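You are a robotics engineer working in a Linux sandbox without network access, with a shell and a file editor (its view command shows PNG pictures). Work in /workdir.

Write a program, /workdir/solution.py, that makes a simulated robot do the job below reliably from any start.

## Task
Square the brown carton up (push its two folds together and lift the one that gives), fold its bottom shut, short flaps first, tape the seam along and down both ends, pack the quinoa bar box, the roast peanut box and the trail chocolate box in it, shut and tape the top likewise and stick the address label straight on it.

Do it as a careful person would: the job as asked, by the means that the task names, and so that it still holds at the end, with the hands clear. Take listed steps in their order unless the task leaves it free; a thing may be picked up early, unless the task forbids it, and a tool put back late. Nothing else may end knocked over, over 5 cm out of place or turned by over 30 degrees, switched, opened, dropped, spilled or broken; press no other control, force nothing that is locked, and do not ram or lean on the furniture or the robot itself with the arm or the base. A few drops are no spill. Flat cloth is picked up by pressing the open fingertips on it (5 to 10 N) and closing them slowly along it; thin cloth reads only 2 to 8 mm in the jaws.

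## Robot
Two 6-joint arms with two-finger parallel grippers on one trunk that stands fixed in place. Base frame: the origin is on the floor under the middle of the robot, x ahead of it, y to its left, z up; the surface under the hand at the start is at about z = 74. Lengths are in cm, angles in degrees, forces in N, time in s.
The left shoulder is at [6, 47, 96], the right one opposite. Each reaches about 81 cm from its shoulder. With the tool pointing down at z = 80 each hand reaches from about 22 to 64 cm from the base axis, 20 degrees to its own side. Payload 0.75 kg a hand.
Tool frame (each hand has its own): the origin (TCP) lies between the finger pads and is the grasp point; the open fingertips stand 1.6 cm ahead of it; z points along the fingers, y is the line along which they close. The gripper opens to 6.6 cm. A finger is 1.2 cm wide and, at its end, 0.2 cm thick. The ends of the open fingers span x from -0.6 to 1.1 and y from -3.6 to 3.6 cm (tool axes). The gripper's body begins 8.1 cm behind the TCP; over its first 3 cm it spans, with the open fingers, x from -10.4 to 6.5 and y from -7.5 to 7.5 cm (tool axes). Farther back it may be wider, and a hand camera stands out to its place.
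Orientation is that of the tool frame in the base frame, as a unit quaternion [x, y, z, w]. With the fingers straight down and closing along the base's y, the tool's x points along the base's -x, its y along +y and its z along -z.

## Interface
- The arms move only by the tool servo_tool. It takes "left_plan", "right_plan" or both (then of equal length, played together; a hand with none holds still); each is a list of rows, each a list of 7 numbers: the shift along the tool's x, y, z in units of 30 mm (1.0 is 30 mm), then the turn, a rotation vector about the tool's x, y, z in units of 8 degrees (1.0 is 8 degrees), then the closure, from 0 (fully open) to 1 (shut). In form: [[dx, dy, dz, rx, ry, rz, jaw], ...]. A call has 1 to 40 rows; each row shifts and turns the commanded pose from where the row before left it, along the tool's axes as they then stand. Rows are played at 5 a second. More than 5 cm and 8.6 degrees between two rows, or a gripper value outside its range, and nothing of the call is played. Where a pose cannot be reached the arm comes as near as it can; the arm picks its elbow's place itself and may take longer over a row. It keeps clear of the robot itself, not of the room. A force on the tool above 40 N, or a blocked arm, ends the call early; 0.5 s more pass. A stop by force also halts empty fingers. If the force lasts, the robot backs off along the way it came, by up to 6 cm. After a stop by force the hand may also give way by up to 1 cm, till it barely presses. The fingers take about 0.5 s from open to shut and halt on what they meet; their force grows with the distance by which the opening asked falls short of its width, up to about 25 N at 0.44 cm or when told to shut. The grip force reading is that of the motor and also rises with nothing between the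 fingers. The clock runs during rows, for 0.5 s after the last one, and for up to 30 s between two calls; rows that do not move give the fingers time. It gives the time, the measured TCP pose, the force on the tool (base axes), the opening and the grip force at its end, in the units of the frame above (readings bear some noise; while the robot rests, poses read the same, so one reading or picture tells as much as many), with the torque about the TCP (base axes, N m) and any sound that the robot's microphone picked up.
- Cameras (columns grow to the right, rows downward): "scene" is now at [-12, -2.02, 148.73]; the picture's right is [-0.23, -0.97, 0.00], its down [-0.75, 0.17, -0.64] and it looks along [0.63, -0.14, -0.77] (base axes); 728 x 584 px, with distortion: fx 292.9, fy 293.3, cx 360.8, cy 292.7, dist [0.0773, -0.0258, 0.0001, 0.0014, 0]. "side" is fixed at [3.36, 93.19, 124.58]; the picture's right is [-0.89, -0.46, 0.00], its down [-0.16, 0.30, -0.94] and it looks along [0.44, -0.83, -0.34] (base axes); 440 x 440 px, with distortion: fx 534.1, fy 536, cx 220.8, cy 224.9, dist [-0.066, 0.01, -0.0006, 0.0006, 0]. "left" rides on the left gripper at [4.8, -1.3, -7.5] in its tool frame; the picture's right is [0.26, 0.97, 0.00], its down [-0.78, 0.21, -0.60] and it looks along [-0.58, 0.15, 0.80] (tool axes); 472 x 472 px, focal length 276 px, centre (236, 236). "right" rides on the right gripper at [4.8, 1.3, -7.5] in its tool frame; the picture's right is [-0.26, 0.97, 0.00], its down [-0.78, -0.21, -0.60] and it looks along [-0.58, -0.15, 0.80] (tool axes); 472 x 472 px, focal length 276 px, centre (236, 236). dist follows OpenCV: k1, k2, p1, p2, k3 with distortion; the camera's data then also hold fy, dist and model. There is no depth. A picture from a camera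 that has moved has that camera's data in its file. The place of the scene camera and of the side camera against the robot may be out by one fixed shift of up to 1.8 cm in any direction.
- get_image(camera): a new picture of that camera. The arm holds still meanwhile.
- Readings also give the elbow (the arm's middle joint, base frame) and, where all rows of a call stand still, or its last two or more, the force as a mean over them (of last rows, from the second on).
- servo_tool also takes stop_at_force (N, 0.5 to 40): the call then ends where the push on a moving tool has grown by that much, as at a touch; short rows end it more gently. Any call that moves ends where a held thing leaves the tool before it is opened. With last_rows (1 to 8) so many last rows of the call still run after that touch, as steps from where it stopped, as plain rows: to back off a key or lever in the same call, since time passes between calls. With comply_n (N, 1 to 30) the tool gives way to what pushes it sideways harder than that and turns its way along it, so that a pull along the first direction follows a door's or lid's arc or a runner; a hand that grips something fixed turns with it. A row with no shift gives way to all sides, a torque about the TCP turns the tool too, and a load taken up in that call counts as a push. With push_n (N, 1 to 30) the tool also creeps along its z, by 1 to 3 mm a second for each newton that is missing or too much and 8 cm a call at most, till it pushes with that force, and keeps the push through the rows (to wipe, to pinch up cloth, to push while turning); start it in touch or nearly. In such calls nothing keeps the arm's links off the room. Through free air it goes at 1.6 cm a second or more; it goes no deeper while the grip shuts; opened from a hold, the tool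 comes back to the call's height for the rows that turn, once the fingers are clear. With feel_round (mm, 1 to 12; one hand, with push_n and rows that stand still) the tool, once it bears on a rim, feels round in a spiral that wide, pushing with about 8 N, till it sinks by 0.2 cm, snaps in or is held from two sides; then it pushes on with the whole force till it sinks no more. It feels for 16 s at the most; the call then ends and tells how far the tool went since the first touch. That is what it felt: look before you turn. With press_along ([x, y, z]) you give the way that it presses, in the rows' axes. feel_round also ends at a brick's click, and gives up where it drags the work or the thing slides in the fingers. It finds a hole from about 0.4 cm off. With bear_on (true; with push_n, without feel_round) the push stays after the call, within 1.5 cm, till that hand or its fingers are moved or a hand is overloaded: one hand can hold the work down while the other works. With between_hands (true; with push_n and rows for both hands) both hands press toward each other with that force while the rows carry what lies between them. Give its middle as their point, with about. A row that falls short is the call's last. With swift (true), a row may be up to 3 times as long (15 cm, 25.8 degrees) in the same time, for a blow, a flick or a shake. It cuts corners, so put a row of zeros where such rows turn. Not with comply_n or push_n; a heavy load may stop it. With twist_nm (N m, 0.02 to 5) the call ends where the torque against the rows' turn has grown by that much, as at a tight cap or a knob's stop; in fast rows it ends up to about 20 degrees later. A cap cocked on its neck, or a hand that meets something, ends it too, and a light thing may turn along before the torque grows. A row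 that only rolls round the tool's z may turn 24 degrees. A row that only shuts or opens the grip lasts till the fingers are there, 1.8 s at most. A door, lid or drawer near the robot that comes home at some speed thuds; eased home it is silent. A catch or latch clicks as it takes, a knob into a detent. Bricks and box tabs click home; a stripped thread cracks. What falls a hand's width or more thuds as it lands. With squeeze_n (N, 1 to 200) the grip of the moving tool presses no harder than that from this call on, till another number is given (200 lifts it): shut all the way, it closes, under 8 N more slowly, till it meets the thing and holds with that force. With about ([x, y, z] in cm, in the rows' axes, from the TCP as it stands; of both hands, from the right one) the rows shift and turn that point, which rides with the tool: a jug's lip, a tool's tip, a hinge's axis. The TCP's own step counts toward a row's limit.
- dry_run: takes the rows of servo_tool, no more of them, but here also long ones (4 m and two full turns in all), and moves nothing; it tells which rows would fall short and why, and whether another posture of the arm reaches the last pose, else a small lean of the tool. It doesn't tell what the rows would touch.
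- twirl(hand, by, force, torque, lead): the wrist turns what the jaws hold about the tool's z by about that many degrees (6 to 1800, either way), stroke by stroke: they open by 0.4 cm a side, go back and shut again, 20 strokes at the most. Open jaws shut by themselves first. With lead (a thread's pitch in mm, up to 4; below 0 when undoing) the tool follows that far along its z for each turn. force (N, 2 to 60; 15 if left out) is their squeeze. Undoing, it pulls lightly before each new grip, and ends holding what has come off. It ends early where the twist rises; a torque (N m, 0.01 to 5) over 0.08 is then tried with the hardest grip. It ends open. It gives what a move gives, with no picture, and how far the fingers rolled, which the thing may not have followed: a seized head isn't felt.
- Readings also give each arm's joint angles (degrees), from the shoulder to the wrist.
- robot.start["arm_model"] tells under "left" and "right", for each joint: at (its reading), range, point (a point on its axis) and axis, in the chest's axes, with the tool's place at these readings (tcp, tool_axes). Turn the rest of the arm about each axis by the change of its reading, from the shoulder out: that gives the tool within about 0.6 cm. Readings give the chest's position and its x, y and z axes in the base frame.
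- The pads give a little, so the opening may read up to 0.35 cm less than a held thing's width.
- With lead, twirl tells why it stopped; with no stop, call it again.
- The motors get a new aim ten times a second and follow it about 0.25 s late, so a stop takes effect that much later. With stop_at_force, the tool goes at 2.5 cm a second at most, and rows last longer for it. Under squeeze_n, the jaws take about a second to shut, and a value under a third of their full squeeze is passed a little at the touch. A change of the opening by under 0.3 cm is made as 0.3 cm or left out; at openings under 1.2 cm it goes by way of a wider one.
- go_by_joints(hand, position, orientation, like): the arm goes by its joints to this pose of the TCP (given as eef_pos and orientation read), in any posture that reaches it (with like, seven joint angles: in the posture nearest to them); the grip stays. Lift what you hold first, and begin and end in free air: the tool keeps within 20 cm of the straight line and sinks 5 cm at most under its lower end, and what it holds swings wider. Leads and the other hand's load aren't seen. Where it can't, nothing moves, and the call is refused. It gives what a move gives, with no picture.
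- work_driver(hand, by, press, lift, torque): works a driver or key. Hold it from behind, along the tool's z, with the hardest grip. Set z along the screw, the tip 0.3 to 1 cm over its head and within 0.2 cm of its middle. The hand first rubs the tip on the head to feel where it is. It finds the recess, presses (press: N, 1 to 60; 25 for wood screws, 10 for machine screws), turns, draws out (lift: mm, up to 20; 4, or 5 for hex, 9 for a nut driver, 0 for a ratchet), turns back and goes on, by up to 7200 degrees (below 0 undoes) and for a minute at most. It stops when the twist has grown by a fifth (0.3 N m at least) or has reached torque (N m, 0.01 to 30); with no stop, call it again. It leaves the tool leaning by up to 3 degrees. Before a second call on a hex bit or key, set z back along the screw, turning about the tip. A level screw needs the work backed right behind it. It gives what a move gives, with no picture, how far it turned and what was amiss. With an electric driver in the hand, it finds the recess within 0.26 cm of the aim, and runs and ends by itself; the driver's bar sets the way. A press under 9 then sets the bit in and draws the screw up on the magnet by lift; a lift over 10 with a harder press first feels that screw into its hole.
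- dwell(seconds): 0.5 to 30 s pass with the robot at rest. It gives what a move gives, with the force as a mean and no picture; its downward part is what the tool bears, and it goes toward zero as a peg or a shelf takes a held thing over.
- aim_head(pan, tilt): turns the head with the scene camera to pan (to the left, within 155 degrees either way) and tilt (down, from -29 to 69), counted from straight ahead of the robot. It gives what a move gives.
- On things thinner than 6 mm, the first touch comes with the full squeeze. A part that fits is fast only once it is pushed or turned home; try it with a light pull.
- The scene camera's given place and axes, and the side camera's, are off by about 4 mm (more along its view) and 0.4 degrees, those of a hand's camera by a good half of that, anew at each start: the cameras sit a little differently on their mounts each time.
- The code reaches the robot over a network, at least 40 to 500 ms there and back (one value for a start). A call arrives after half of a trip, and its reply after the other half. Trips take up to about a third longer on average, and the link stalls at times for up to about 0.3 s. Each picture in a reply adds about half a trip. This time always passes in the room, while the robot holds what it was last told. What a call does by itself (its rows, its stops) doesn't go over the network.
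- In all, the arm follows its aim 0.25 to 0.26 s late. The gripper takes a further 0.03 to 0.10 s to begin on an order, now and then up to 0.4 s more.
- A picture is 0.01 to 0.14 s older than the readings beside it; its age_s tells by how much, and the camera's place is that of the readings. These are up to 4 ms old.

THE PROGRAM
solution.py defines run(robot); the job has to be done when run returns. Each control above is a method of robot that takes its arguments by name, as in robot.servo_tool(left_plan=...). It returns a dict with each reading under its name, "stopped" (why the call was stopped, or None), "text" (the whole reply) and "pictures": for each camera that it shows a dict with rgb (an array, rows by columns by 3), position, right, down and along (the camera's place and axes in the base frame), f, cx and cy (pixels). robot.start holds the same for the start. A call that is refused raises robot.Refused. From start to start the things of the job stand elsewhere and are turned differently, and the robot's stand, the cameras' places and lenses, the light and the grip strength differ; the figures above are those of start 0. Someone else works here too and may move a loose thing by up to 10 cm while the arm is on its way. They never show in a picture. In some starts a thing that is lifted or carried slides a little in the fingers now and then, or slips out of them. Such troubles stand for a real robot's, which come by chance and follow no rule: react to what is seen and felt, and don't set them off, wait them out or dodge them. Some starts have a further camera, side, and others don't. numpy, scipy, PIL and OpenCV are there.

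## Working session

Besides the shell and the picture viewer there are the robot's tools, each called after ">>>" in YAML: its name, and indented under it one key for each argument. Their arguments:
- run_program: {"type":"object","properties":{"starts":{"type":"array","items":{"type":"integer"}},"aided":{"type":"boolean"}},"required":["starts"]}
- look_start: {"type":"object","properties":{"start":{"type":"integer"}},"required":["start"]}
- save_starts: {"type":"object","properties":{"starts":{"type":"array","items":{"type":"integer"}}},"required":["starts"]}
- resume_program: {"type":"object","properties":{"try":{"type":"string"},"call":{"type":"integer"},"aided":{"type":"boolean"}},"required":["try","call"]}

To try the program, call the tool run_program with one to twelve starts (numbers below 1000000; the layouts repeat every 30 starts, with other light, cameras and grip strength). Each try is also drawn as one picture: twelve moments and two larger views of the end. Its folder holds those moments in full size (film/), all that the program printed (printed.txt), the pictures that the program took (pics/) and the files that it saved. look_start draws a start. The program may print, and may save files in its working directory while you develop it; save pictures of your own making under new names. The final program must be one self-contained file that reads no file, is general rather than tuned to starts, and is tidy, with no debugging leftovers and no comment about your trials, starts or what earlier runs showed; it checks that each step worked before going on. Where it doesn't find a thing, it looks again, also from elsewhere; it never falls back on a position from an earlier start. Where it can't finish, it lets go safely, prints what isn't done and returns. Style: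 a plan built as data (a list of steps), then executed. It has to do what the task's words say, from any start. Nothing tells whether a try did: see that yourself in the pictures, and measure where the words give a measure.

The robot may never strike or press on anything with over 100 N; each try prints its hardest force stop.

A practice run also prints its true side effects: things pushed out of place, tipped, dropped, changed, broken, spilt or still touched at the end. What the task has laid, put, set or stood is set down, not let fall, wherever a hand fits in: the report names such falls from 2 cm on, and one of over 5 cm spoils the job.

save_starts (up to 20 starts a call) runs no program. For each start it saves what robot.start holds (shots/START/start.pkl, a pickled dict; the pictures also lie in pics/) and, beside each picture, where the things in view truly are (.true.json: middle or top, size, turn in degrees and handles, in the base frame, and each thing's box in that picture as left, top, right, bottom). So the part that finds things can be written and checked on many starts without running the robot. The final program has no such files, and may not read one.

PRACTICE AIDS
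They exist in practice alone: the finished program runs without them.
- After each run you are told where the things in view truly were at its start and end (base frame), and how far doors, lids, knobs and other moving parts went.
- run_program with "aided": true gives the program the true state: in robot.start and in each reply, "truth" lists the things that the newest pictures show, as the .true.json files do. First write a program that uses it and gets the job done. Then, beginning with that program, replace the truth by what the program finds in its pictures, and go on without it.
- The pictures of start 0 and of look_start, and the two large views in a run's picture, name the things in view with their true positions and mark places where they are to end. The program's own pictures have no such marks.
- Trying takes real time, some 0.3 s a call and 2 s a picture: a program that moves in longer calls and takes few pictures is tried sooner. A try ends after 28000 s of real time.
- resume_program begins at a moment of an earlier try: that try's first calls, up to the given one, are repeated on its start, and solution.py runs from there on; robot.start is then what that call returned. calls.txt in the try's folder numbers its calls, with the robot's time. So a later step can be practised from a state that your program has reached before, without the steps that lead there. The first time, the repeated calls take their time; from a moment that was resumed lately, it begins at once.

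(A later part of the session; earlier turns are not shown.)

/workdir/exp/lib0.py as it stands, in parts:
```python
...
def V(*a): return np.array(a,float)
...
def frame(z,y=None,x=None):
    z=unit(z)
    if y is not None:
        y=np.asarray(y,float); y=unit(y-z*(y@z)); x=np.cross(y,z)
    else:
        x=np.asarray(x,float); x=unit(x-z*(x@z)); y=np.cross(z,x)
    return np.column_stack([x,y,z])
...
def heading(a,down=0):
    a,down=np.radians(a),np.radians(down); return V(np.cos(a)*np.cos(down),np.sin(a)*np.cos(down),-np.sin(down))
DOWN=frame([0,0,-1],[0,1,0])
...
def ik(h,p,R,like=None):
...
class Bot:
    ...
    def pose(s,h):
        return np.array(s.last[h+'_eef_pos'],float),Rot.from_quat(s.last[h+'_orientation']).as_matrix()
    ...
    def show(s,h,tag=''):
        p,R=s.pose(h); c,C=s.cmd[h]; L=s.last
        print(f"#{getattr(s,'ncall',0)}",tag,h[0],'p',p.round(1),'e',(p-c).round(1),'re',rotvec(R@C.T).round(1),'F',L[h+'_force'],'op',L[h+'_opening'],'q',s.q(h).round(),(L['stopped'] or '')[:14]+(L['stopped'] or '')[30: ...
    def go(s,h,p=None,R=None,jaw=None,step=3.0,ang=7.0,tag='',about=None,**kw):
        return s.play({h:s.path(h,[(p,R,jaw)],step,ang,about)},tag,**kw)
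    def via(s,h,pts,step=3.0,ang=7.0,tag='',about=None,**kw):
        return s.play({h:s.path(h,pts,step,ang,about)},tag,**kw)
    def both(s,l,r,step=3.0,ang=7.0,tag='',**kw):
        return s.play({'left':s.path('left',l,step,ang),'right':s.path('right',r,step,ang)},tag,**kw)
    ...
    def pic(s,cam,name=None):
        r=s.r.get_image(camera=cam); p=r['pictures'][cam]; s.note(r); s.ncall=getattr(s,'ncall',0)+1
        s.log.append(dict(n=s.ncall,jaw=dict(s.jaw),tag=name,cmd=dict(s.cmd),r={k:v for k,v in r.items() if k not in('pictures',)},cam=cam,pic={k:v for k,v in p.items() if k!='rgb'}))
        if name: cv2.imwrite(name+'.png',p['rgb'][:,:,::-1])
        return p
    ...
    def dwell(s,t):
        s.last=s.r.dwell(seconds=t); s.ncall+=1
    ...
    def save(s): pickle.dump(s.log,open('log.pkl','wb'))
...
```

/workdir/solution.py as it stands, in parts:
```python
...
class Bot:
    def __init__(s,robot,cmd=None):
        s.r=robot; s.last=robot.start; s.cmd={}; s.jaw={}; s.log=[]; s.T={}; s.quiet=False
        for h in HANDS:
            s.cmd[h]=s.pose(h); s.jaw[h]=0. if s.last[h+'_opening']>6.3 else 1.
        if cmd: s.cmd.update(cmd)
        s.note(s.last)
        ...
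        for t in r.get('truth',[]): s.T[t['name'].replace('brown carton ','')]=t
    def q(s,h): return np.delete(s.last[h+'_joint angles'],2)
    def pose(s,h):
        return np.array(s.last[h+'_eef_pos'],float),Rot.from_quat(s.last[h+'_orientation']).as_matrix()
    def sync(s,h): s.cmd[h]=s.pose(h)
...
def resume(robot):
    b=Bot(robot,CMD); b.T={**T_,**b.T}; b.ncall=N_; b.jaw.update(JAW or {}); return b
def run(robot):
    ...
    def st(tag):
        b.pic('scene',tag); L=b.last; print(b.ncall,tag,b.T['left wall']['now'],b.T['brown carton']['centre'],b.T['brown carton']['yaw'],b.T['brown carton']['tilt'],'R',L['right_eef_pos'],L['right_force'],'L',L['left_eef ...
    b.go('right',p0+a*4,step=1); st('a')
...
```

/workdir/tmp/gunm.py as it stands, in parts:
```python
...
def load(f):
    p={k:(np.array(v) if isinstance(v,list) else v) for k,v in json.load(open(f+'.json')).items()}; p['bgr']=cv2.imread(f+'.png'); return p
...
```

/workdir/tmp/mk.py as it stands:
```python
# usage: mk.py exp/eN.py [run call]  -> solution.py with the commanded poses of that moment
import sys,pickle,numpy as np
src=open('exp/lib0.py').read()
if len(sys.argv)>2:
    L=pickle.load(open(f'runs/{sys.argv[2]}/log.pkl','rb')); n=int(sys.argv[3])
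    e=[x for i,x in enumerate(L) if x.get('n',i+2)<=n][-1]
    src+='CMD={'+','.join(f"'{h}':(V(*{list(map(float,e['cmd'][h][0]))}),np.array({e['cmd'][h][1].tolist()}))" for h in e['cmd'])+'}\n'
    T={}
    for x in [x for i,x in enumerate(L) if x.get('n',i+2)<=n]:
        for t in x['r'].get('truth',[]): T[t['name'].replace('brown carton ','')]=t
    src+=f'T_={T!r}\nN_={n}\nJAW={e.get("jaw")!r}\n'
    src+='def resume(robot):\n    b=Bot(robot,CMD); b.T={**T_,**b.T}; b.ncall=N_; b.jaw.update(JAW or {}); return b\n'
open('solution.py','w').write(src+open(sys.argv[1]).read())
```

View /workdir/tmp/a.png

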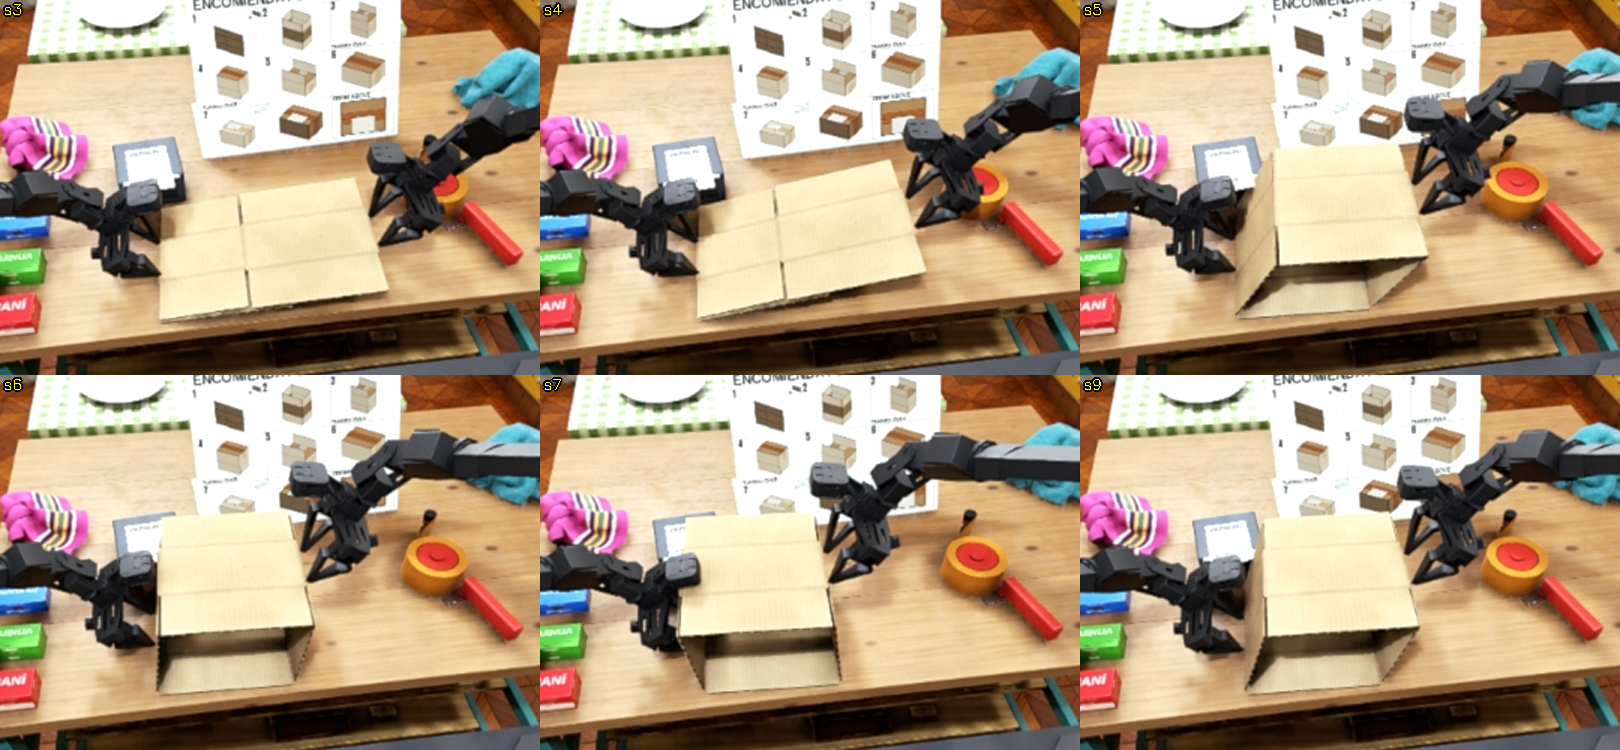

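>>> resume_program:
  try: "011_start3"
  call: 67
  aided: true

```text
start 3: the program ran to its end; ended at 100 s after 6 calls; force stops 0; side effects: none; picture: runs/012_start3/film.png
truly, at the start (base frame, cm): brown carton middle [51.4, -16.3, 74.2], turned -88.0 degrees; quinoa bar box middle [41.2, 2.2, 75.9], turned -38.0 degrees; brown carton inside top [46.9, -16.4, 81.8], turned -88.0 degrees; roast peanut box middle [41.7, 12.8, 76.0], turned -13.0 degrees; trail chocolate box middle [53.0, 5.4, 75.5], turned -83.0 degrees; address label middle [62.7, 4.5, 81.5], turned -84.0 degrees; brown carton back wall middle [51.9, -31.2, 75.1], turned to 178.0 degrees (shut 90.0, open 0.0); brown carton back bottom flap middle [43.0, -31.5, 75.1], turned to 0.0 degrees (shut 90.0, open 0.0); brown carton right bottom flap middle [43.5, -35.0, 74.4], turned to -0.0 degrees (shut 90.0, open 0.0); brown carton back top flap middle [60.7, -31.0, 75.1], turned to 0.0 degrees (shut 90.0, open 0.0); red tape gun middle [51.3, -49.6, 76.9], turned 15.0 degrees; brown carton front bottom flap middle [42.5, -16.5, 74.2], turned to 0.0 degrees (shut 90.0, open 0.0); brown carton left wall middle [51.3, -12.8, 74.8], turned to 2.0 degrees (shut 90.0, open 0.0); brown carton left bottom flap middle [42.8, -13.0, 74.8], turned to 0.0 degrees (shut 90.0, open 0.0); brown carton front top flap middle [60.3, -16.0, 74.2], turned to 0.0 degrees (shut 90.0, open 0.0); brown carton left top flap middle [59.8, -12.5, 74.8], turned to 0.0 degrees (shut 90.0, open 0.0)
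truly, at the end (base frame, cm): brown carton middle [46.8, -8.0, 74.2], turned -92.0 degrees; quinoa bar box middle [47.2, 27.9, 75.9], turned -91.0 degrees; brown carton inside top [42.4, -7.8, 81.8], turned -92.0 degrees; roast peanut box middle [37.7, 27.2, 76.0], turned -91.0 degrees; trail chocolate box middle [57.6, 28.5, 75.5], turned -91.0 degrees; address label middle [62.7, 4.5, 82.0], turned -84.0 degrees; brown carton left wall middle [47.1, -2.7, 79.2], turned to 38.6 degrees (shut 90.0, open 0.0); brown carton left bottom flap middle [38.6, -2.4, 79.2], turned to 0.0 degrees (shut 90.0, open 0.0); brown carton left top flap middle [55.5, -3.2, 79.1], turned to 1.5 degrees (shut 90.0, open 0.0); brown carton front bottom flap middle [38.0, -7.6, 74.2], turned to 0.5 degrees (shut 90.0, open 0.0); brown carton right wall middle [46.1, -25.0, 78.9], turned to 38.6 degrees (shut 90.0, open 0.0); brown carton front top flap middle [55.7, -8.4, 74.2], turned to 0.2 degrees (shut 90.0, open 0.0); brown carton right bottom flap middle [37.6, -24.6, 78.9], turned to -0.0 degrees (shut 90.0, open 0.0); brown carton back wall middle [46.3, -19.7, 83.9], turned to 141.4 degrees (shut 90.0, open 0.0); brown carton right top flap middle [54.6, -25.3, 78.9], turned to -0.0 degrees (shut 90.0, open 0.0); brown carton back bottom flap middle [37.5, -19.3, 83.9], turned to 0.0 degrees (shut 90.0, open 0.0)
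truly, parts that move: brown carton back wall turns from 90 (shut) to 0 (open) degrees: 178 at the start, 81.8 to 178 on the way, 141.4 at the end; brown carton back bottom flap turns from 90 (shut) to 0 (open) degrees: 0 at the start, 0 to 0 on the way, 0 at the end; brown carton right bottom flap turns from 90 (shut) to 0 (open) degrees: -0 at the start, -0 to -0 on the way, -0 at the end; brown carton back top flap turns from 90 (shut) to 0 (open) degrees: 0 at the start, 0 to 0 on the way, 0 at the end; brown carton front bottom flap turns from 90 (shut) to 0 (open) degrees: 0 at the start, 0 to 0.5 on the way, 0.5 at the end; brown carton left wall turns from 90 (shut) to 0 (open) degrees: 2 at the start, 2 to 98.2 on the way, 38.6 at the end; brown carton left bottom flap turns from 90 (shut) to 0 (open) degrees: 0 at the start, 0 to 0 on the way, 0 at the end; brown carton front top flap turns from 90 (shut) to 0 (open) degrees: 0 at the start, 0 to 0.2 on the way, 0.2 at the end
69 a 38.7 [46.8, -8.0, 74.2] -92.0 0 R [44.69, -28.12, 88.92] [4.8, 1.2, -2.3] L [45.55, 3.95, 76.3] [-0.6, 0.2, 0.6]
71 b 38.6 [46.8, -8.0, 74.2] -92.0 0 R [44.28, -36.12, 89.07] [3.5, -0.3, -1.9] L [45.55, 3.95, 76.3] [0.0, 0.1, 0.5]
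73 c 38.6 [46.8, -8.0, 74.2] -92.0 0 R [44.27, -36.11, 89.07] [4.5, 0.0, -1.1] L [45.55, 3.95, 76.3] [-0.6, 0.5, 0.2]
```

```bash
cd /workdir; cat > exp/e9.py <<'E'
def run(robot):
    b=resume(robot); b.quiet=True; x0,y0=32.5,36
    def st(tag):
        b.pic('scene',tag); L=b.last; print(b.ncall,tag,b.T['left wall']['now'],b.T['brown carton']['centre'],b.T['brown carton']['yaw'],b.T['brown carton']['tilt'],'R',L['right_eef_pos'],L['right_force'],'L',L['left_force'])
    o2=V(x0+8,y0-38,74); g=o2-Y*18.5+Z*2.3; b.go('right',g,DOWN,step=1.5)
    e=g-b.pose('right')[0]; e[2]=0; b.go('right',g+e,step=1); b.show('right'); b.go('right',g+Z*.8); b.go('right',g+Z*12); st('d')
    c=b.T['brown carton']; a=heading(c['yaw']); n=np.cross(Z,a); o=V(*c['centre'][:2],74)-11*a
    RL=frame(heading(c['yaw'],55),x=-Z); RR=frame(heading(c['yaw']+180,55),x=-Z)
    TL=V(-.3,0,1.6); TR=V(-.3,0,1.6)
    L=lambda p:(p-RL@TL,RL,0); R=lambda p:(p-RR@TR,RR,0)
    pl=o-a*1.5; pr=o+a*38.5
    b.both([L(pl+Z*12),L(pl+Z*2)],[R(pr+Z*12),R(pr+Z*2)])
    b.both([L(pl+Z*.1)],[R(pr+Z*.1)],step=.4); b.show('left'); b.show('right')
    b.both([L(o+a*1.5+Z*.1)],[R(o+a*34+Z*.1)],step=.4); st('pinch')
    C=o+a*22+Z*.3
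    arc=lambda th,rad:C+rad*(a*np.cos(np.radians(th))+Z*np.sin(np.radians(th)))
    for k,(th,rad) in enumerate([(8,12),(16,11.5),(30,12),(50,13),(70,13),(90,13),(100,13)]):
        b.go('right',*R(arc(th,rad)),step=.7); st(f's{k}')
    b.via('left',[L(o-a*4+Z*1),L(o-a*16+Z*8)]); st('away')
    for top in(120,140,160):
        b.via('right',[R(arc(t,13)) for t in range(100,top+1,10)],step=.8); st(f'o{top}')
        b.via('right',[R(arc(t,13.)) for t in range(top,89,-10)]+[R(arc(70,13)),R(arc(50,15))],step=.8); st(f'r{top}')
        b.via('right',[R(arc(t,13.)) for t in range(60,101,10)],step=.8)
    b.save()
E
python3 tmp/mk.py exp/e9.py 010_start3 27
```

```text
(no output)
```

>>> resume_program:
  try: "010_start3"
  call: 27
  aided: true

```text
start 3: the program ran to its end; ended at 117 s after 40 calls; force stops 1, the hardest at 41 N; side effects: none; picture: runs/013_start3/film.png
truly, at the start (base frame, cm): brown carton middle [51.4, -16.3, 74.2], turned -88.0 degrees; quinoa bar box middle [41.2, 2.2, 75.9], turned -38.0 degrees; brown carton inside top [46.9, -16.4, 81.8], turned -88.0 degrees; roast peanut box middle [41.7, 12.8, 76.0], turned -13.0 degrees; trail chocolate box middle [53.0, 5.4, 75.5], turned -83.0 degrees; address label middle [62.7, 4.5, 81.5], turned -84.0 degrees; brown carton back wall middle [51.9, -31.2, 75.1], turned to 178.0 degrees (shut 90.0, open 0.0); brown carton back bottom flap middle [43.0, -31.5, 75.1], turned to 0.0 degrees (shut 90.0, open 0.0); brown carton right bottom flap middle [43.5, -35.0, 74.4], turned to -0.0 degrees (shut 90.0, open 0.0); brown carton back top flap middle [60.7, -31.0, 75.1], turned to 0.0 degrees (shut 90.0, open 0.0); red tape gun middle [51.3, -49.6, 76.9], turned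 15.0 degrees; brown carton front bottom flap middle [42.5, -16.5, 74.2], turned to 0.0 degrees (shut 90.0, open 0.0); brown carton left wall middle [51.3, -12.8, 74.8], turned to 2.0 degrees (shut 90.0, open 0.0); brown carton left bottom flap middle [42.8, -13.0, 74.8], turned to 0.0 degrees (shut 90.0, open 0.0); brown carton front top flap middle [60.3, -16.0, 74.2], turned to 0.0 degrees (shut 90.0, open 0.0); brown carton left top flap middle [59.8, -12.5, 74.8], turned to 0.0 degrees (shut 90.0, open 0.0)
truly, at the end (base frame, cm): brown carton middle [44.0, -1.7, 74.2], turned -97.0 degrees; quinoa bar box middle [47.2, 27.9, 75.9], turned -91.0 degrees; brown carton inside top [39.5, -1.2, 81.8], turned -97.0 degrees; roast peanut box middle [37.7, 27.2, 76.0], turned -91.0 degrees; trail chocolate box middle [57.6, 28.5, 75.5], turned -91.0 degrees; address label middle [62.7, 4.5, 81.5], turned -84.0 degrees; brown carton back wall middle [42.2, -16.2, 78.0], turned to 166.7 degrees (shut 90.0, open 0.0); brown carton right bottom flap middle [33.3, -18.9, 75.9], turned to -0.0 degrees (shut 90.0, open 0.0); brown carton back bottom flap middle [33.4, -15.1, 78.0], turned to 0.0 degrees (shut 90.0, open 0.0); brown carton back top flap middle [51.0, -17.3, 78.0], turned to 0.0 degrees (shut 90.0, open 0.0); brown carton left wall middle [44.4, 2.0, 76.3], turned to 13.3 degrees (shut 90.0, open 0.0); brown carton left top flap middle [52.8, 1.0, 76.3], turned to -0.0 degrees (shut 90.0, open 0.0); brown carton left bottom flap middle [36.0, 3.0, 76.3], turned to -0.0 degrees (shut 90.0, open 0.0); brown carton front top flap middle [52.8, -2.8, 74.2], turned to 0.0 degrees (shut 90.0, open 0.0); brown carton front bottom flap middle [35.1, -0.7, 74.2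], turned to 0.2 degrees (shut 90.0, open 0.0); label feeder middle [65.3, 4.8, 77.7], turned -84.0 degrees
truly, parts that move: brown carton back wall turns from 90 (shut) to 0 (open) degrees: 178 at the start, 93.1 to 178 on the way, 166.7 at the end; brown carton back bottom flap turns from 90 (shut) to 0 (open) degrees: 0 at the start, 0 to 0 on the way, 0 at the end; brown carton right bottom flap turns from 90 (shut) to 0 (open) degrees: -0 at the start, -0 to -0 on the way, -0 at the end; brown carton back top flap turns from 90 (shut) to 0 (open) degrees: 0 at the start, 0 to 0 on the way, 0 at the end; brown carton front bottom flap turns from 90 (shut) to 0 (open) degrees: 0 at the start, 0 to 0.3 on the way, 0.2 at the end; brown carton left wall turns from 90 (shut) to 0 (open) degrees: 2 at the start, 2 to 86.9 on the way, 13.3 at the end; brown carton left bottom flap turns from 90 (shut) to 0 (open) degrees: 0 at the start, 0 to 0 on the way, -0 at the end; brown carton front top flap turns from 90 (shut) to 0 (open) degrees: 0 at the start, 0 to 0.1 on the way, 0 at the end
#29  r p [ 40.6 -20.6  76.9] e [ 1.6 -0.6  0.6] re [-0.1 -1.4 -0.3] F [7.3, 0.4, 9.0] op 6.6 q [ 38.  34. 100.  -1.  45.  39.] 
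32 d 2.0 [41.6, -13.5, 74.2] -95.0 0 R [40.34, -20.81, 87.23] [-0.1, 0.2, -2.2] L [0.9, 0.3, -3.1]
#34  l p [42.6  0.1 75.6] e [-0.2  0.   0.4] re [ 0.3  0.3 -0.1] F [-4.7, 5.1, 4.8] op 6.6 q [ 43.  52.  73.  44.  40. -83.] 
#34  r p [ 39.1 -41.8  75.7] e [0.  0.2 0.5] re [ 0.6 -0.5  0. ] F [-5.7, -0.6, 6.9] op 6.55 q [ -11.   30.  126.   56.   44. -144.] 
36 pinch 2.0 [43.0, -13.0, 74.2] -97.0 0 R [40.47, -40.19, 75.71] [-3.0, -17.4, 14.8] L [-5.3, 16.9, 10.5]
38 s0 2.0 [43.0, -13.0, 74.4] -97.0 1 R [40.36, -39.96, 76.61] [0.2, -15.1, -3.8] L [-5.5, 17.7, 12.0]
40 s1 10.1 [43.2, -12.9, 74.2] -97.0 0 R [40.54, -39.68, 78.05] [-0.1, -18.6, -2.0] L [-5.4, 19.4, 11.6]
42 s2 22.4 [43.2, -12.9, 74.2] -97.0 0 R [40.51, -38.81, 81.09] [-0.8, -16.8, 1.7] L [-5.7, 19.0, 11.7]
44 s3 41.8 [43.2, -12.9, 74.2] -97.0 0 R [40.53, -36.2, 85.27] [-1.3, -12.7, 5.2] L [-4.1, 19.2, 11.8]
46 s4 62.1 [43.2, -13.0, 74.2] -97.0 0 R [41.46, -32.3, 88.6] [-4.2, -14.7, 20.5] L [-4.8, 18.4, 10.0]
48 s5 85.7 [43.3, -13.1, 74.2] -98.0 0 R [42.04, -26.53, 90.46] [0.1, -7.8, 21.0] L [-1.7, 15.2, 6.9]
#49  r p [ 42.4 -26.1  90.5] e [ 1.7 -2.8  2.2] re [ 1.4 -1.9 -4.2] F [1.9, 1.3, 0.8] op 6.6 q [ 15.  10. 116.  48.  46. -98.] stopped in row the force on the tool passed its limit at 41
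50 s6 81.2 [43.5, -13.0, 75.3] -98.0 6 R [42.44, -26.13, 90.48] [1.9, 1.3, 0.8] L [0.5, -0.2, 4.2]
52 away 52.1 [44.1, -7.6, 76.1] -101.0 10 R [42.52, -26.36, 90.44] [2.4, 1.3, -0.6] L [4.4, -2.0, -2.1]
54 o120 31.0 [44.0, -3.4, 74.2] -98.0 0 R [40.57, -19.62, 86.66] [-3.3, -1.8, 2.1] L [4.5, -2.5, -3.2]
56 r120 31.0 [44.0, -3.4, 74.2] -98.0 0 R [39.64, -35.28, 86.71] [2.8, -0.1, -1.5] L [4.6, -2.0, -2.5]
59 o140 28.6 [44.0, -3.2, 74.2] -98.0 0 R [41.07, -16.22, 83.77] [-2.4, -1.8, 2.2] L [3.5, -1.4, -2.5]
61 r140 28.4 [44.0, -3.2, 74.2] -98.0 0 R [39.66, -35.28, 86.71] [3.4, 0.7, -2.3] L [4.8, -2.5, -2.9]
64 o160 13.1 [44.0, -1.7, 74.2] -97.0 0 R [41.36, -14.09, 79.97] [-2.3, -1.6, 2.3] L [4.6, -2.3, -2.2]
66 r160 13.3 [44.0, -1.7, 74.2] -97.0 0 R [39.57, -35.38, 86.64] [4.2, 0.7, -1.8] L [4.8, -2.3, -1.7]
```

```bash
cd /workdir; cat > exp/e9.py <<'E'
def run(robot):
    b=resume(robot); b.quiet=True; x0,y0=32.5,36
    def st(tag):
        b.pic('scene',tag); L=b.last; print(b.ncall,tag,b.T['left wall']['now'],b.T['brown carton']['centre'],b.T['brown carton']['yaw'],b.T['brown carton']['tilt'],'R',b.pose('right')[0]-b.cmd['right'][0],L['right_force'],'L',L['left_force'])
    c=b.T['brown carton']; a=heading(c['yaw']); n=np.cross(Z,a); o=V(*c['centre'][:2],74)-11*a
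    RL=frame(heading(c['yaw'],45),x=-Z); RR=frame(heading(c['yaw']+180,55),x=-Z)
    TL=V(-.3,0,1.6); TR=V(-.3,0,1.6)
    L=lambda p:(p-RL@TL,RL,0); R=lambda p:(p-RR@TR,RR,0)
    pl=o-a*1.5; pr=o+a*38.5
    b.both([L(pl+Z*12),L(pl+Z*2)],[R(pr+Z*12),R(pr+Z*2)])
    b.both([L(pl+Z*.2)],[R(pr+Z*.1)],step=.4); b.show('left'); b.show('right')
    b.both([L(o+a*1.+Z*.2)],[R(o+a*34.7+Z*.2)],step=.4); st('pinch')
    f=b.pose('right')[0]+RR@TR; f=o+a*((f-o)@a)+Z*.4
    C=f-15*a; print('hinge',(C-o)@a)
    arc=lambda th,dy,dz,rad=15:C+rad*(a*np.cos(np.radians(th))+Z*np.sin(np.radians(th)))-a*dy-Z*dz
    for k,(th,dy,dz) in enumerate([(10,2.3,0),(20,2.3,0),(35,1.8,0),(50,1.2,0),(70,1,.3),(85,.7,.7)]):
        b.go('right',*R(arc(th,dy,dz)),step=.7); st(f's{k}')
    b.via('left',[L(o-a*4+Z*1),L(o-a*16+Z*12)]); st('away')
    prev=85
    for top in(100,120,145,170):
        b.via('right',[R(arc(t,.3,.7)) for t in range(prev+5,top+1,5)],step=1.5); st(f'o{top}'); prev=top
    b.via('right',[R(arc(t,0,.3)) for t in range(165,89,-5)]+[R(arc(70,0,0)),R(arc(50,-2,-2))],step=1.5); st(f'r{top}')
    b.dwell(10); st('e')
    b.save()
E
python3 tmp/mk.py exp/e9.py 013_start3 32
```

```text
(no output)
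```

>>> resume_program:
  try: "013_start3"
  call: 32
  aided: true

```text
start 3: the program ran to its end; ended at 97 s after 30 calls; force stops 0; side effects: none; picture: runs/014_start3/film.png
truly, at the start (base frame, cm): brown carton middle [51.4, -16.3, 74.2], turned -88.0 degrees; quinoa bar box middle [41.2, 2.2, 75.9], turned -38.0 degrees; brown carton inside top [46.9, -16.4, 81.8], turned -88.0 degrees; roast peanut box middle [41.7, 12.8, 76.0], turned -13.0 degrees; trail chocolate box middle [53.0, 5.4, 75.5], turned -83.0 degrees; address label middle [62.7, 4.5, 81.5], turned -84.0 degrees; brown carton back wall middle [51.9, -31.2, 75.1], turned to 178.0 degrees (shut 90.0, open 0.0); brown carton back bottom flap middle [43.0, -31.5, 75.1], turned to 0.0 degrees (shut 90.0, open 0.0); brown carton right bottom flap middle [43.5, -35.0, 74.4], turned to -0.0 degrees (shut 90.0, open 0.0); brown carton back top flap middle [60.7, -31.0, 75.1], turned to 0.0 degrees (shut 90.0, open 0.0); red tape gun middle [51.3, -49.6, 76.9], turned 15.0 degrees; brown carton front bottom flap middle [42.5, -16.5, 74.2], turned to 0.0 degrees (shut 90.0, open 0.0); brown carton left wall middle [51.3, -12.8, 74.8], turned to 2.0 degrees (shut 90.0, open 0.0); brown carton left bottom flap middle [42.8, -13.0, 74.8], turned to 0.0 degrees (shut 90.0, open 0.0); brown carton front top flap middle [60.3, -16.0, 74.2], turned to 0.0 degrees (shut 90.0, open 0.0); brown carton left top flap middle [59.8, -12.5, 74.8], turned to 0.0 degrees (shut 90.0, open 0.0)
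truly, at the end (base frame, cm): brown carton middle [44.7, 12.3, 74.2], turned -96.0 degrees; quinoa bar box middle [47.2, 27.9, 75.9], turned -92.0 degrees; brown carton inside top [40.3, 12.8, 81.8], turned -96.0 degrees; roast peanut box middle [37.8, 27.8, 76.0], turned -96.0 degrees; trail chocolate box middle [57.6, 28.5, 75.5], turned -91.0 degrees; address label middle [62.7, 4.5, 81.5], turned -84.0 degrees; brown carton left wall middle [45.3, 17.2, 78.8], turned to 35.0 degrees (shut 90.0, open 0.0); brown carton left bottom flap middle [36.8, 18.1, 78.8], turned to 0.3 degrees (shut 90.0, open 0.0); brown carton left top flap middle [53.7, 16.3, 78.8], turned to 0.0 degrees (shut 90.0, open 0.0); brown carton front bottom flap middle [35.9, 13.2, 74.2], turned to 0.0 degrees (shut 90.0, open 0.0); brown carton back wall middle [43.4, 0.1, 83.2], turned to 145.0 degrees (shut 90.0, open 0.0); brown carton front top flap middle [53.6, 11.4, 74.2], turned to 0.0 degrees (shut 90.0, open 0.0); brown carton back bottom flap middle [34.6, 1.0, 83.2], turned to 0.0 degrees (shut 90.0, open 0.0); brown carton back top flap middle [52.3, -0.8, 83.2], turned to 0.0 degrees (shut 90.0, open 0.0); brown carton right wall middle [42.9, -4.9, 78.5], turned to 35.0 degrees (shut 90.0, open 0.0); red tape gun middle [51.3, -49.6, 76.9], turned 15.0 degrees
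truly, parts that move: brown carton back wall turns from 90 (shut) to 0 (open) degrees: 178 at the start, 78.7 to 178 on the way, 145 at the end; brown carton back bottom flap turns from 90 (shut) to 0 (open) degrees: 0 at the start, 0 to 0 on the way, 0 at the end; brown carton right bottom flap turns from 90 (shut) to 0 (open) degrees: -0 at the start, -0 to -0 on the way, -0 at the end; brown carton back top flap turns from 90 (shut) to 0 (open) degrees: 0 at the start, 0 to 0 on the way, 0 at the end; brown carton front bottom flap turns from 90 (shut) to 0 (open) degrees: 0 at the start, 0 to 0 on the way, 0 at the end; brown carton left wall turns from 90 (shut) to 0 (open) degrees: 2 at the start, 2 to 101.3 on the way, 35 at the end; brown carton left bottom flap turns from 90 (shut) to 0 (open) degrees: 0 at the start, 0 to 0.3 on the way, 0.3 at the end; brown carton front top flap turns from 90 (shut) to 0 (open) degrees: 0 at the start, 0 to 0 on the way, 0 at the end
#34  l p [42.5  0.2 75.7] e [-0.3 -0.1  0.6] re [-0.   0.6 -0.2] F [-4.8, 5.5, 6.7] op 6.6 q [  41.   53.   78.   65.   40. -104.] 
#34  r p [ 39.2 -41.8  75.7] e [0.1 0.2 0.5] re [ 0.3 -0.2  0. ] F [-4.6, -0.9, 5.4] op 6.57 q [ -11.   30.  125.   55.   44. -143.] 
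36 pinch 2.0 [42.3, -13.0, 74.2] -97.0 0 R [ 0.71 -1.9   0.34] [-1.8, -13.2, 11.7] L [-4.4, 12.7, 8.6]
hinge 21.532292071070067
38 s0 2.1 [42.6, -12.8, 74.7] -96.0 3 R [ 0.79 -2.25 -0.43] [1.2, -12.9, -3.4] L [-5.2, 13.7, 10.0]
40 s1 2.1 [42.7, -12.7, 75.4] -96.0 7 R [ 0.77 -2.59 -0.49] [0.4, -14.6, -2.4] L [-6.0, 16.0, 11.6]
42 s2 34.6 [42.6, -12.8, 74.2] -97.0 0 R [ 0.32 -1.67 -0.39] [-2.8, -8.0, 1.5] L [-4.6, 14.5, 10.2]
44 s3 49.8 [42.6, -12.9, 74.2] -97.0 0 R [ 0.4  -1.12 -0.28] [0.6, -5.7, 0.6] L [-4.8, 12.1, 10.1]
46 s4 69.5 [42.6, -13.0, 74.2] -97.0 0 R [ 0.64 -1.17  0.12] [0.8, -5.7, 5.6] L [-2.3, 11.4, 6.9]
48 s5 87.1 [42.2, -13.5, 74.2] -97.0 0 R [ 0.57 -0.65  0.7 ] [-0.9, -3.4, 8.3] L [-2.4, 8.3, 5.6]
50 away 87.4 [42.1, -13.5, 74.2] -97.0 0 R [ 0.57 -0.57  0.72] [-1.1, -3.6, 7.6] L [4.6, -1.3, -1.4]
52 o100 101.3 [41.9, -13.3, 74.2] -97.0 0 R [ 0.4  -0.37  0.68] [-0.3, -2.0, 5.2] L [4.0, -2.3, -1.9]
54 o120 63.6 [43.3, 1.0, 74.2] -96.0 0 R [-0.1  -0.35  0.1 ] [-2.7, -2.0, 1.0] L [4.6, -2.4, -1.9]
56 o145 39.5 [44.5, 10.4, 74.2] -97.0 0 R [-0.05 -0.36  0.16] [-2.1, -2.5, 1.3] L [3.8, -2.3, -2.2]
58 o170 34.9 [44.7, 12.3, 74.2] -96.0 0 R [ 0.05 -0.37  0.22] [-3.4, -2.1, 3.1] L [3.4, -2.7, -3.3]
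60 r170 35.0 [44.7, 12.3, 74.2] -96.0 0 R [ 0.29  0.19 -0.19] [3.5, -0.3, -1.0] L [3.6, -2.8, -3.2]
62 e 35.0 [44.7, 12.3, 74.2] -96.0 0 R [ 0.24  0.17 -0.21] [3.8, 0.4, -1.9] L [3.7, -1.2, -2.5]
```

```bash
cd /workdir; cat > exp/e10.py <<'E'
def run(robot):
    b=resume(robot); b.quiet=True
    def st(tag):
        b.pic('scene',tag); L=b.last; print(b.ncall,tag,b.T['left wall']['now'],b.T['brown carton']['centre'],b.T['brown carton']['yaw'],b.T['brown carton']['tilt'],'R',b.pose('right')[0]-b.cmd['right'][0],L['right_force'],'L',L['left_force'])
    p=b.cmd['right'][0]
    for k,(y,z) in enumerate([(0,.4),(0,.8),(.7,1.2),(1.5,1.5),(2.5,1.9),(4,2.7),(6,4)]):
        b.go('right',p+Y*y-Z*z,step=.5); st(f'a{k}')
    b.save()
E
python3 tmp/mk.py exp/e10.py 014_start3 52
```

```text
(no output)
```

>>> resume_program:
  try: "014_start3"
  call: 52
  aided: true

```text
start 3: the program ran to its end; ended at 84 s after 14 calls; force stops 0; side effects: parcel back is still touched; picture: runs/015_start3/film.png
truly, at the start (base frame, cm): brown carton middle [51.4, -16.3, 74.2], turned -88.0 degrees; quinoa bar box middle [41.2, 2.2, 75.9], turned -38.0 degrees; brown carton inside top [46.9, -16.4, 81.8], turned -88.0 degrees; roast peanut box middle [41.7, 12.8, 76.0], turned -13.0 degrees; trail chocolate box middle [53.0, 5.4, 75.5], turned -83.0 degrees; address label middle [62.7, 4.5, 81.5], turned -84.0 degrees; brown carton back wall middle [51.9, -31.2, 75.1], turned to 178.0 degrees (shut 90.0, open 0.0); brown carton back bottom flap middle [43.0, -31.5, 75.1], turned to 0.0 degrees (shut 90.0, open 0.0); brown carton right bottom flap middle [43.5, -35.0, 74.4], turned to -0.0 degrees (shut 90.0, open 0.0); brown carton back top flap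 middle [60.7, -31.0, 75.1], turned to 0.0 degrees (shut 90.0, open 0.0); red tape gun middle [51.3, -49.6, 76.9], turned 15.0 degrees; brown carton front bottom flap middle [42.5, -16.5, 74.2], turned to 0.0 degrees (shut 90.0, open 0.0); brown carton left wall middle [51.3, -12.8, 74.8], turned to 2.0 degrees (shut 90.0, open 0.0); brown carton left bottom flap middle [42.8, -13.0, 74.8], turned to 0.0 degrees (shut 90.0, open 0.0); brown carton front top flap middle [60.3, -16.0, 74.2], turned to 0.0 degrees (shut 90.0, open 0.0); brown carton left top flap middle [59.8, -12.5, 74.8], turned to 0.0 degrees (shut 90.0, open 0.0)
truly, at the end (base frame, cm): brown carton middle [43.2, -1.0, 74.2], turned -95.0 degrees; quinoa bar box middle [47.2, 27.9, 75.9], turned -91.0 degrees; brown carton inside top [38.8, -0.6, 81.8], turned -95.0 degrees; roast peanut box middle [37.7, 27.2, 76.0], turned -91.0 degrees; trail chocolate box middle [57.6, 28.5, 75.5], turned -91.0 degrees; address label middle [62.7, 4.5, 81.5], turned -84.0 degrees; brown carton back wall middle [42.2, -12.8, 83.7], turned to 142.3 degrees (shut 90.0, open 0.0); brown carton back bottom flap middle [33.3, -12.1, 83.7], turned to 0.0 degrees (shut 90.0, open 0.0); brown carton right bottom flap middle [33.3, -17.3, 78.8], turned to -0.0 degrees (shut 90.0, open 0.0); brown carton back top flap middle [51.0, -13.6, 83.7], turned to 0.0 degrees (shut 90.0, open 0.0); brown carton left wall middle [43.7, 4.1, 79.1], turned to 37.7 degrees (shut 90.0, open 0.0); brown carton left bottom flap middle [35.2, 4.9, 79.1], turned to 0.0 degrees (shut 90.0, open 0.0); brown carton left top flap middle [52.1, 3.4, 79.1], turned to 0.0 degrees (shut 90.0, open 0.0); brown carton front bottom flap middle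 [34.4, -0.2, 74.2], turned to 0.0 degrees (shut 90.0, open 0.0); brown carton front top flap middle [52.1, -1.8, 74.2], turned to 0.0 degrees (shut 90.0, open 0.0); label feeder middle [65.3, 4.8, 77.7], turned -84.0 degrees
truly, parts that move: brown carton back wall turns from 90 (shut) to 0 (open) degrees: 178 at the start, 77 to 178 on the way, 142.3 at the end; brown carton back bottom flap turns from 90 (shut) to 0 (open) degrees: 0 at the start, 0 to 0 on the way, 0 at the end; brown carton right bottom flap turns from 90 (shut) to 0 (open) degrees: -0 at the start, -0 to -0 on the way, -0 at the end; brown carton back top flap turns from 90 (shut) to 0 (open) degrees: 0 at the start, 0 to 0 on the way, 0 at the end; brown carton front bottom flap turns from 90 (shut) to 0 (open) degrees: 0 at the start, 0 to 0 on the way, 0 at the end; brown carton left wall turns from 90 (shut) to 0 (open) degrees: 2 at the start, 2 to 103 on the way, 37.7 at the end; brown carton left bottom flap turns from 90 (shut) to 0 (open) degrees: 0 at the start, 0 to 0 on the way, 0 at the end; brown carton front top flap turns from 90 (shut) to 0 (open) degrees: 0 at the start, 0 to 0 on the way, 0 at the end
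54 a0 103.0 [41.9, -13.3, 74.2] -97.0 0 R [0.45 0.01 0.96] [-1.8, -0.2, 9.4] L [4.5, -2.5, -2.0]
56 a1 68.5 [43.3, -4.4, 74.2] -96.0 0 R [0.37 0.03 0.64] [0.9, -0.4, 1.9] L [4.1, -3.0, -2.9]
58 a2 52.7 [43.3, -2.3, 74.2] -96.0 0 R [ 0.28 -0.23  0.46] [0.1, 0.0, 1.5] L [3.5, -2.5, -2.2]
60 a3 44.2 [43.3, -2.3, 74.2] -96.0 0 R [-0.08 -0.2   0.16] [-3.2, -1.5, 1.0] L [4.7, -1.7, -2.7]
62 a4 44.2 [43.3, -2.3, 74.2] -96.0 0 R [-0.17 -0.2   0.1 ] [-3.4, -2.0, 0.6] L [4.0, -2.3, -2.6]
64 a5 44.2 [43.3, -2.3, 74.2] -96.0 0 R [-0.09 -0.24  0.16] [-3.5, -0.8, 1.4] L [4.8, -2.4, -2.5]
66 a6 37.7 [43.2, -1.0, 74.2] -95.0 0 R [ 0.06 -0.31  0.14] [-3.2, -2.2, 1.0] L [4.1, -2.3, -2.5]
```

```bash
cd /workdir; cat > exp/e10.py <<'E'
def run(robot):
    b=resume(robot); b.quiet=True
    def st(tag):
        b.pic('scene',tag); L=b.last; print(b.ncall,tag,b.T['left wall']['now'],b.T['brown carton']['centre'],b.T['brown carton']['yaw'],b.T['brown carton']['tilt'],'R',b.pose('right')[0]-b.cmd['right'][0],L['right_force'],'L',L['left_force'])
    p=b.cmd['right'][0]
    c=b.T['brown carton']; a=heading(c['yaw']); o=V(*c['centre'][:2],74)-11*a; C=o+a*22+Z*.3
    b.via('right',[(p+a*5,None,0),(p+a*14-Z*2,None,0)],step=1.5); st('rest')
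    th0=b.T['left wall']['now']
    arc=lambda th,dy,dz,rad=15:C+rad*(a*np.cos(np.radians(th))+Z*np.sin(np.radians(th)))-a*dy-Z*dz
    def R(th,dy,dz):
        # finger tips lie on the two walls, 3.3 cm either side of the tool's axis
        h=np.radians(th/2); d=-(a*np.cos(h)+Z*np.sin(h)); Q=frame(d,x=-np.cross(Z,a)*-1); w=min(2.0,4*np.tan(h))
        return (arc(th,dy,dz)+d*(w/np.tan(h)-1.6),Q,1-2*w/6.6)
    q=R(th0,0,0); print(ik('right',q[0],q[1],b.q('right')))
    b.via('right',[(q[0]-q[1][:,2]*7+Z*2,q[1],0),(q[0]-q[1][:,2]*4,q[1],q[2]),q],step=2); st('v')
    b.via('right',[R(t,1,0) for t in np.linspace(th0,70,6)],step=1.5); st('v70')
    b.via('right',[R(t,.7,.9) for t in (75,80,85)],step=1.5); st('v85')
    pl,RL=b.cmd['left']; b.via('left',[(pl-a*5+Z,RL,0),(pl-a*17+Z*12,RL,0)]); st('away')
    prev=85
    for top in(100,110,125,145,165):
        b.via('right',[R(t,.4,.9) for t in range(prev+5,top+1,5)],step=1.5); st(f'o{top}'); prev=top
    b.via('right',[R(t,0,.5) for t in range(160,49,-5)]+[R(50,-6,-4)],step=1.5); st(f'r{top}')
    b.dwell(10); st('e')
    b.save()
E
python3 tmp/mk.py exp/e10.py 014_start3 48
```

```text
(no output)
```

>>> resume_program:
  try: "014_start3"
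  call: 48
  aided: true

```text
start 3: the program ran to its end; ended at 106 s after 24 calls; force stops 0; side effects: none; picture: runs/016_start3/film.png
truly, at the start (base frame, cm): brown carton middle [51.4, -16.3, 74.2], turned -88.0 degrees; quinoa bar box middle [41.2, 2.2, 75.9], turned -38.0 degrees; brown carton inside top [46.9, -16.4, 81.8], turned -88.0 degrees; roast peanut box middle [41.7, 12.8, 76.0], turned -13.0 degrees; trail chocolate box middle [53.0, 5.4, 75.5], turned -83.0 degrees; address label middle [62.7, 4.5, 81.5], turned -84.0 degrees; brown carton back wall middle [51.9, -31.2, 75.1], turned to 178.0 degrees (shut 90.0, open 0.0); brown carton back bottom flap middle [43.0, -31.5, 75.1], turned to 0.0 degrees (shut 90.0, open 0.0); brown carton right bottom flap middle [43.5, -35.0, 74.4], turned to -0.0 degrees (shut 90.0, open 0.0); brown carton back top flap middle [60.7, -31.0, 75.1], turned to 0.0 degrees (shut 90.0, open 0.0); red tape gun middle [51.3, -49.6, 76.9], turned 15.0 degrees; brown carton front bottom flap middle [42.5, -16.5, 74.2], turned to 0.0 degrees (shut 90.0, open 0.0); brown carton left wall middle [51.3, -12.8, 74.8], turned to 2.0 degrees (shut 90.0, open 0.0); brown carton left bottom flap middle [42.8, -13.0, 74.8], turned to 0.0 degrees (shut 90.0, open 0.0); brown carton front top flap middle [60.3, -16.0, 74.2], turned to 0.0 degrees (shut 90.0, open 0.0); brown carton left top flap middle [59.8, -12.5, 74.8], turned to 0.0 degrees (shut 90.0, open 0.0)
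truly, at the end (base frame, cm): brown carton middle [39.8, -13.0, 74.2], turned -87.0 degrees; quinoa bar box middle [47.2, 27.9, 75.9], turned -91.0 degrees; brown carton inside top [35.4, -13.2, 81.8], turned -87.0 degrees; roast peanut box middle [37.7, 27.2, 76.0], turned -91.0 degrees; trail chocolate box middle [57.6, 28.5, 75.5], turned -91.0 degrees; address label middle [62.7, 4.5, 81.5], turned -84.0 degrees; red tape gun middle [51.3, -49.6, 76.9], turned 15.0 degrees; label feeder middle [65.3, 4.8, 77.7], turned -84.0 degrees; brown carton right bottom flap middle [32.2, -31.9, 74.7], turned to -0.0 degrees (shut 90.0, open 0.0); brown carton back wall middle [40.5, -27.9, 75.7], turned to 175.7 degrees (shut 90.0, open 0.0); brown carton left top flap middle [48.2, -9.1, 75.1], turned to 0.0 degrees (shut 90.0, open 0.0); brown carton back bottom flap middle [31.6, -28.3, 75.7], turned to 0.0 degrees (shut 90.0, open 0.0); brown carton back top flap middle [49.4, -27.5, 75.6], turned to 0.5 degrees (shut 90.0, open 0.0); brown carton left wall middle [39.7, -9.5, 75.1], turned to 4.3 degrees (shut 90.0, open 0.0); brown carton front top flap middle [48.7, -12.6, 74.2], turned to 0.0 degrees (shut 90.0, open 0.0); brown carton left bottom flap middle [31.2, -9.8, 75.1], turned to 0.0 degrees (shut 90.0, open 0.0)
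truly, parts that move: brown carton back wall turns from 90 (shut) to 0 (open) degrees: 178 at the start, 92.9 to 178 on the way, 175.7 at the end; brown carton back bottom flap turns from 90 (shut) to 0 (open) degrees: 0 at the start, 0 to 0 on the way, 0 at the end; brown carton right bottom flap turns from 90 (shut) to 0 (open) degrees: -0 at the start, -0 to -0 on the way, -0 at the end; brown carton back top flap turns from 90 (shut) to 0 (open) degrees: 0 at the start, 0 to 0.7 on the way, 0.5 at the end; brown carton front bottom flap turns from 90 (shut) to 0 (open) degrees: 0 at the start, 0 to 0 on the way, 0 at the end; brown carton left wall turns from 90 (shut) to 0 (open) degrees: 2 at the start, 2 to 87.1 on the way, 4.3 at the end; brown carton left bottom flap turns from 90 (shut) to 0 (open) degrees: 0 at the start, 0 to 0 on the way, 0 at the end; brown carton front top flap turns from 90 (shut) to 0 (open) degrees: 0 at the start, 0 to 0 on the way, 0 at the end
50 rest 29.8 [41.8, -14.2, 74.2] -96.0 0 R [0.47 0.14 0.4 ] [1.2, 0.1, 0.0] L [-3.0, 4.9, 5.2]
(array([-12.98,  40.03, 124.17,  80.15,  77.29, 106.11]), np.float64(33.46648629610506))
!! ik  right 5 / 19 d 29.8 [-16.97  13.68 132.36  66.01  59.6  175.33]
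52 v 29.8 [41.8, -14.2, 74.2] -96.0 0 R [-0.35 -5.27  6.11] [-0.1, -0.6, 1.1] L [-2.5, 4.6, 5.2]
54 v70 29.8 [41.8, -14.2, 74.2] -96.0 0 R [ 6.62 -7.25 -0.37] [-4.1, 0.7, 0.9] L [-3.2, 4.6, 4.9]
56 v85 29.8 [41.8, -14.2, 74.2] -96.0 0 R [ 7.65 -7.95 -2.01] [-5.2, -0.4, 0.4] L [-3.4, 4.7, 5.0]
58 away 29.8 [41.8, -14.2, 74.2] -96.0 0 R [ 7.71 -7.95 -1.97] [-3.9, 0.1, 0.1] L [4.1, -2.4, -1.3]
60 o100 29.8 [41.8, -14.2, 74.2] -96.0 0 R [ 8.87 -8.69 -3.67] [-6.0, 0.1, 0.4] L [4.2, -2.3, -2.3]
!! ik  right 1 / 2 d 38.8 [ 25.93  17.3  111.64  47.5   40.77 178.76]
62 o110 25.4 [41.6, -13.9, 74.2] -94.0 0 R [ 9.32 -9.34 -4.75] [-6.0, -0.6, 1.3] L [3.7, -1.8, -4.0]
!! ik  right 0 / 3 d 39.8 [  28.24   18.75  109.04   42.64   40.38 -175.1 ]
64 o125 14.5 [40.6, -13.3, 74.2] -90.0 0 R [  9.25 -10.22  -5.81] [-6.9, -2.6, 1.7] L [4.1, -2.9, -1.5]
66 o145 2.0 [39.9, -13.0, 74.2] -87.0 0 R [  8.25 -11.7   -5.61] [-7.9, -3.5, 4.6] L [4.3, -2.5, -3.0]
68 o165 2.0 [39.9, -13.0, 74.2] -87.0 0 R [  7.99 -13.99  -1.31] [4.2, 0.5, 6.3] L [4.5, -2.0, -1.9]
!! ik  right 10 / 29 d 39.7 [  27.75   17.95  109.39   42.32   40.97 -175.06]
70 r165 4.3 [39.8, -13.0, 74.2] -87.0 0 R [ 1.47 -7.63  5.32] [0.8, 0.3, -2.5] L [4.5, -3.0, -1.9]
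72 e 4.3 [39.8, -13.0, 74.2] -87.0 0 R [ 1.48 -7.65  5.35] [0.9, 0.7, -2.8] L [4.9, -1.4, -2.4]
```

```bash
cd /workdir; cat > tmp/fake.py <<'E'
# kinematic stand-in: fake.py [run call | start]
import sys,pickle,numpy as np,os,io,contextlib
from scipy.spatial.transform import Rotation as Rot
G={}; exec(open('solution.py').read(),G)
class F:
    class Refused(Exception): pass
    def __init__(s,r): s.start=dict(r); s.r=dict(r); s.c={h:(G['CMD'][h] if 'CMD' in G else (np.array(r[h+'_eef_pos']),Rot.from_quat(r[h+'_orientation']).as_matrix())) for h in('left','right')}
    def put(s,h,p,R,like=None):
        q,d=G['ik'](h,p,R,np.delete(s.r[h+'_joint angles'],2) if like is None else like); s.c[h]=(p,R)
        s.r[h+'_eef_pos']=list(p); s.r[h+'_orientation']=list(Rot.from_matrix(R).as_quat()); s.r[h+'_joint angles']=list(np.insert(q,2,0))
    def servo_tool(s,**k):
        for h in('left','right'):
            for row in k.get(h+'_plan',[]):
                p,R=s.c[h]; row=np.array(row)
                if not k.get('swift') and(np.linalg.norm(row[:3])*3>5 or np.linalg.norm(row[3:6])*8>8.6): print('!! long row',row)
                s.put(h,p+R@row[:3]*3,R@Rot.from_rotvec(np.radians(row[3:6]*8)).as_matrix()); s.r[h+'_opening']=6.6*(1-row[6])
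        s.r['stopped']=None; return dict(s.r)
    def go_by_joints(s,hand,position,orientation,like=None):
        s.put(hand,np.array(position),Rot.from_quat(orientation).as_matrix(),None if like is None else np.delete(like,2)); return dict(s.r)
    def get_image(s,camera): return dict(pictures={camera:dict(rgb=np.zeros((8,8,3),np.uint8))})
    def dwell(s,**k): return dict(s.r)
    aim_head=dwell
if len(sys.argv)>2:
    L=pickle.load(open(f'runs/{sys.argv[1]}/log.pkl','rb')); r=[x for i,x in enumerate(L) if x.get('n',i+2)<=int(sys.argv[2]) and 'left_eef_pos' in x['r']]
    r=r[-1]['r'] if r else G['R_']
else: r=pickle.load(open(f'shots/{sys.argv[1]}/start.pkl','rb'))
os.makedirs('/tmp/fk',exist_ok=True); os.chdir('/tmp/fk')
o=io.StringIO()
try:
    with contextlib.redirect_stdout(o): G['run'](F(r))
finally: print('\n'.join(l for l in o.getvalue().split('\n') if l.startswith(('!!','>>'))) or 'kinematics ok')
E
cat > tmp/go.sh <<'E'
python3 tmp/mk.py exp/$1.py $2 $3 && python3 tmp/fake.py $2 $3
E
sed -i 's/Q=frame(d,x=-np.cross(Z,a)\*-1)/Q=frame(d,x=-np.cross(Z,a))/' exp/e10.py; sed -i "s/th0=b.T\['left wall'\]\['now'\]/th0=30/" exp/e10.py; sh tmp/go.sh e10 014_start3 48
```

```text
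kinematics ok
```

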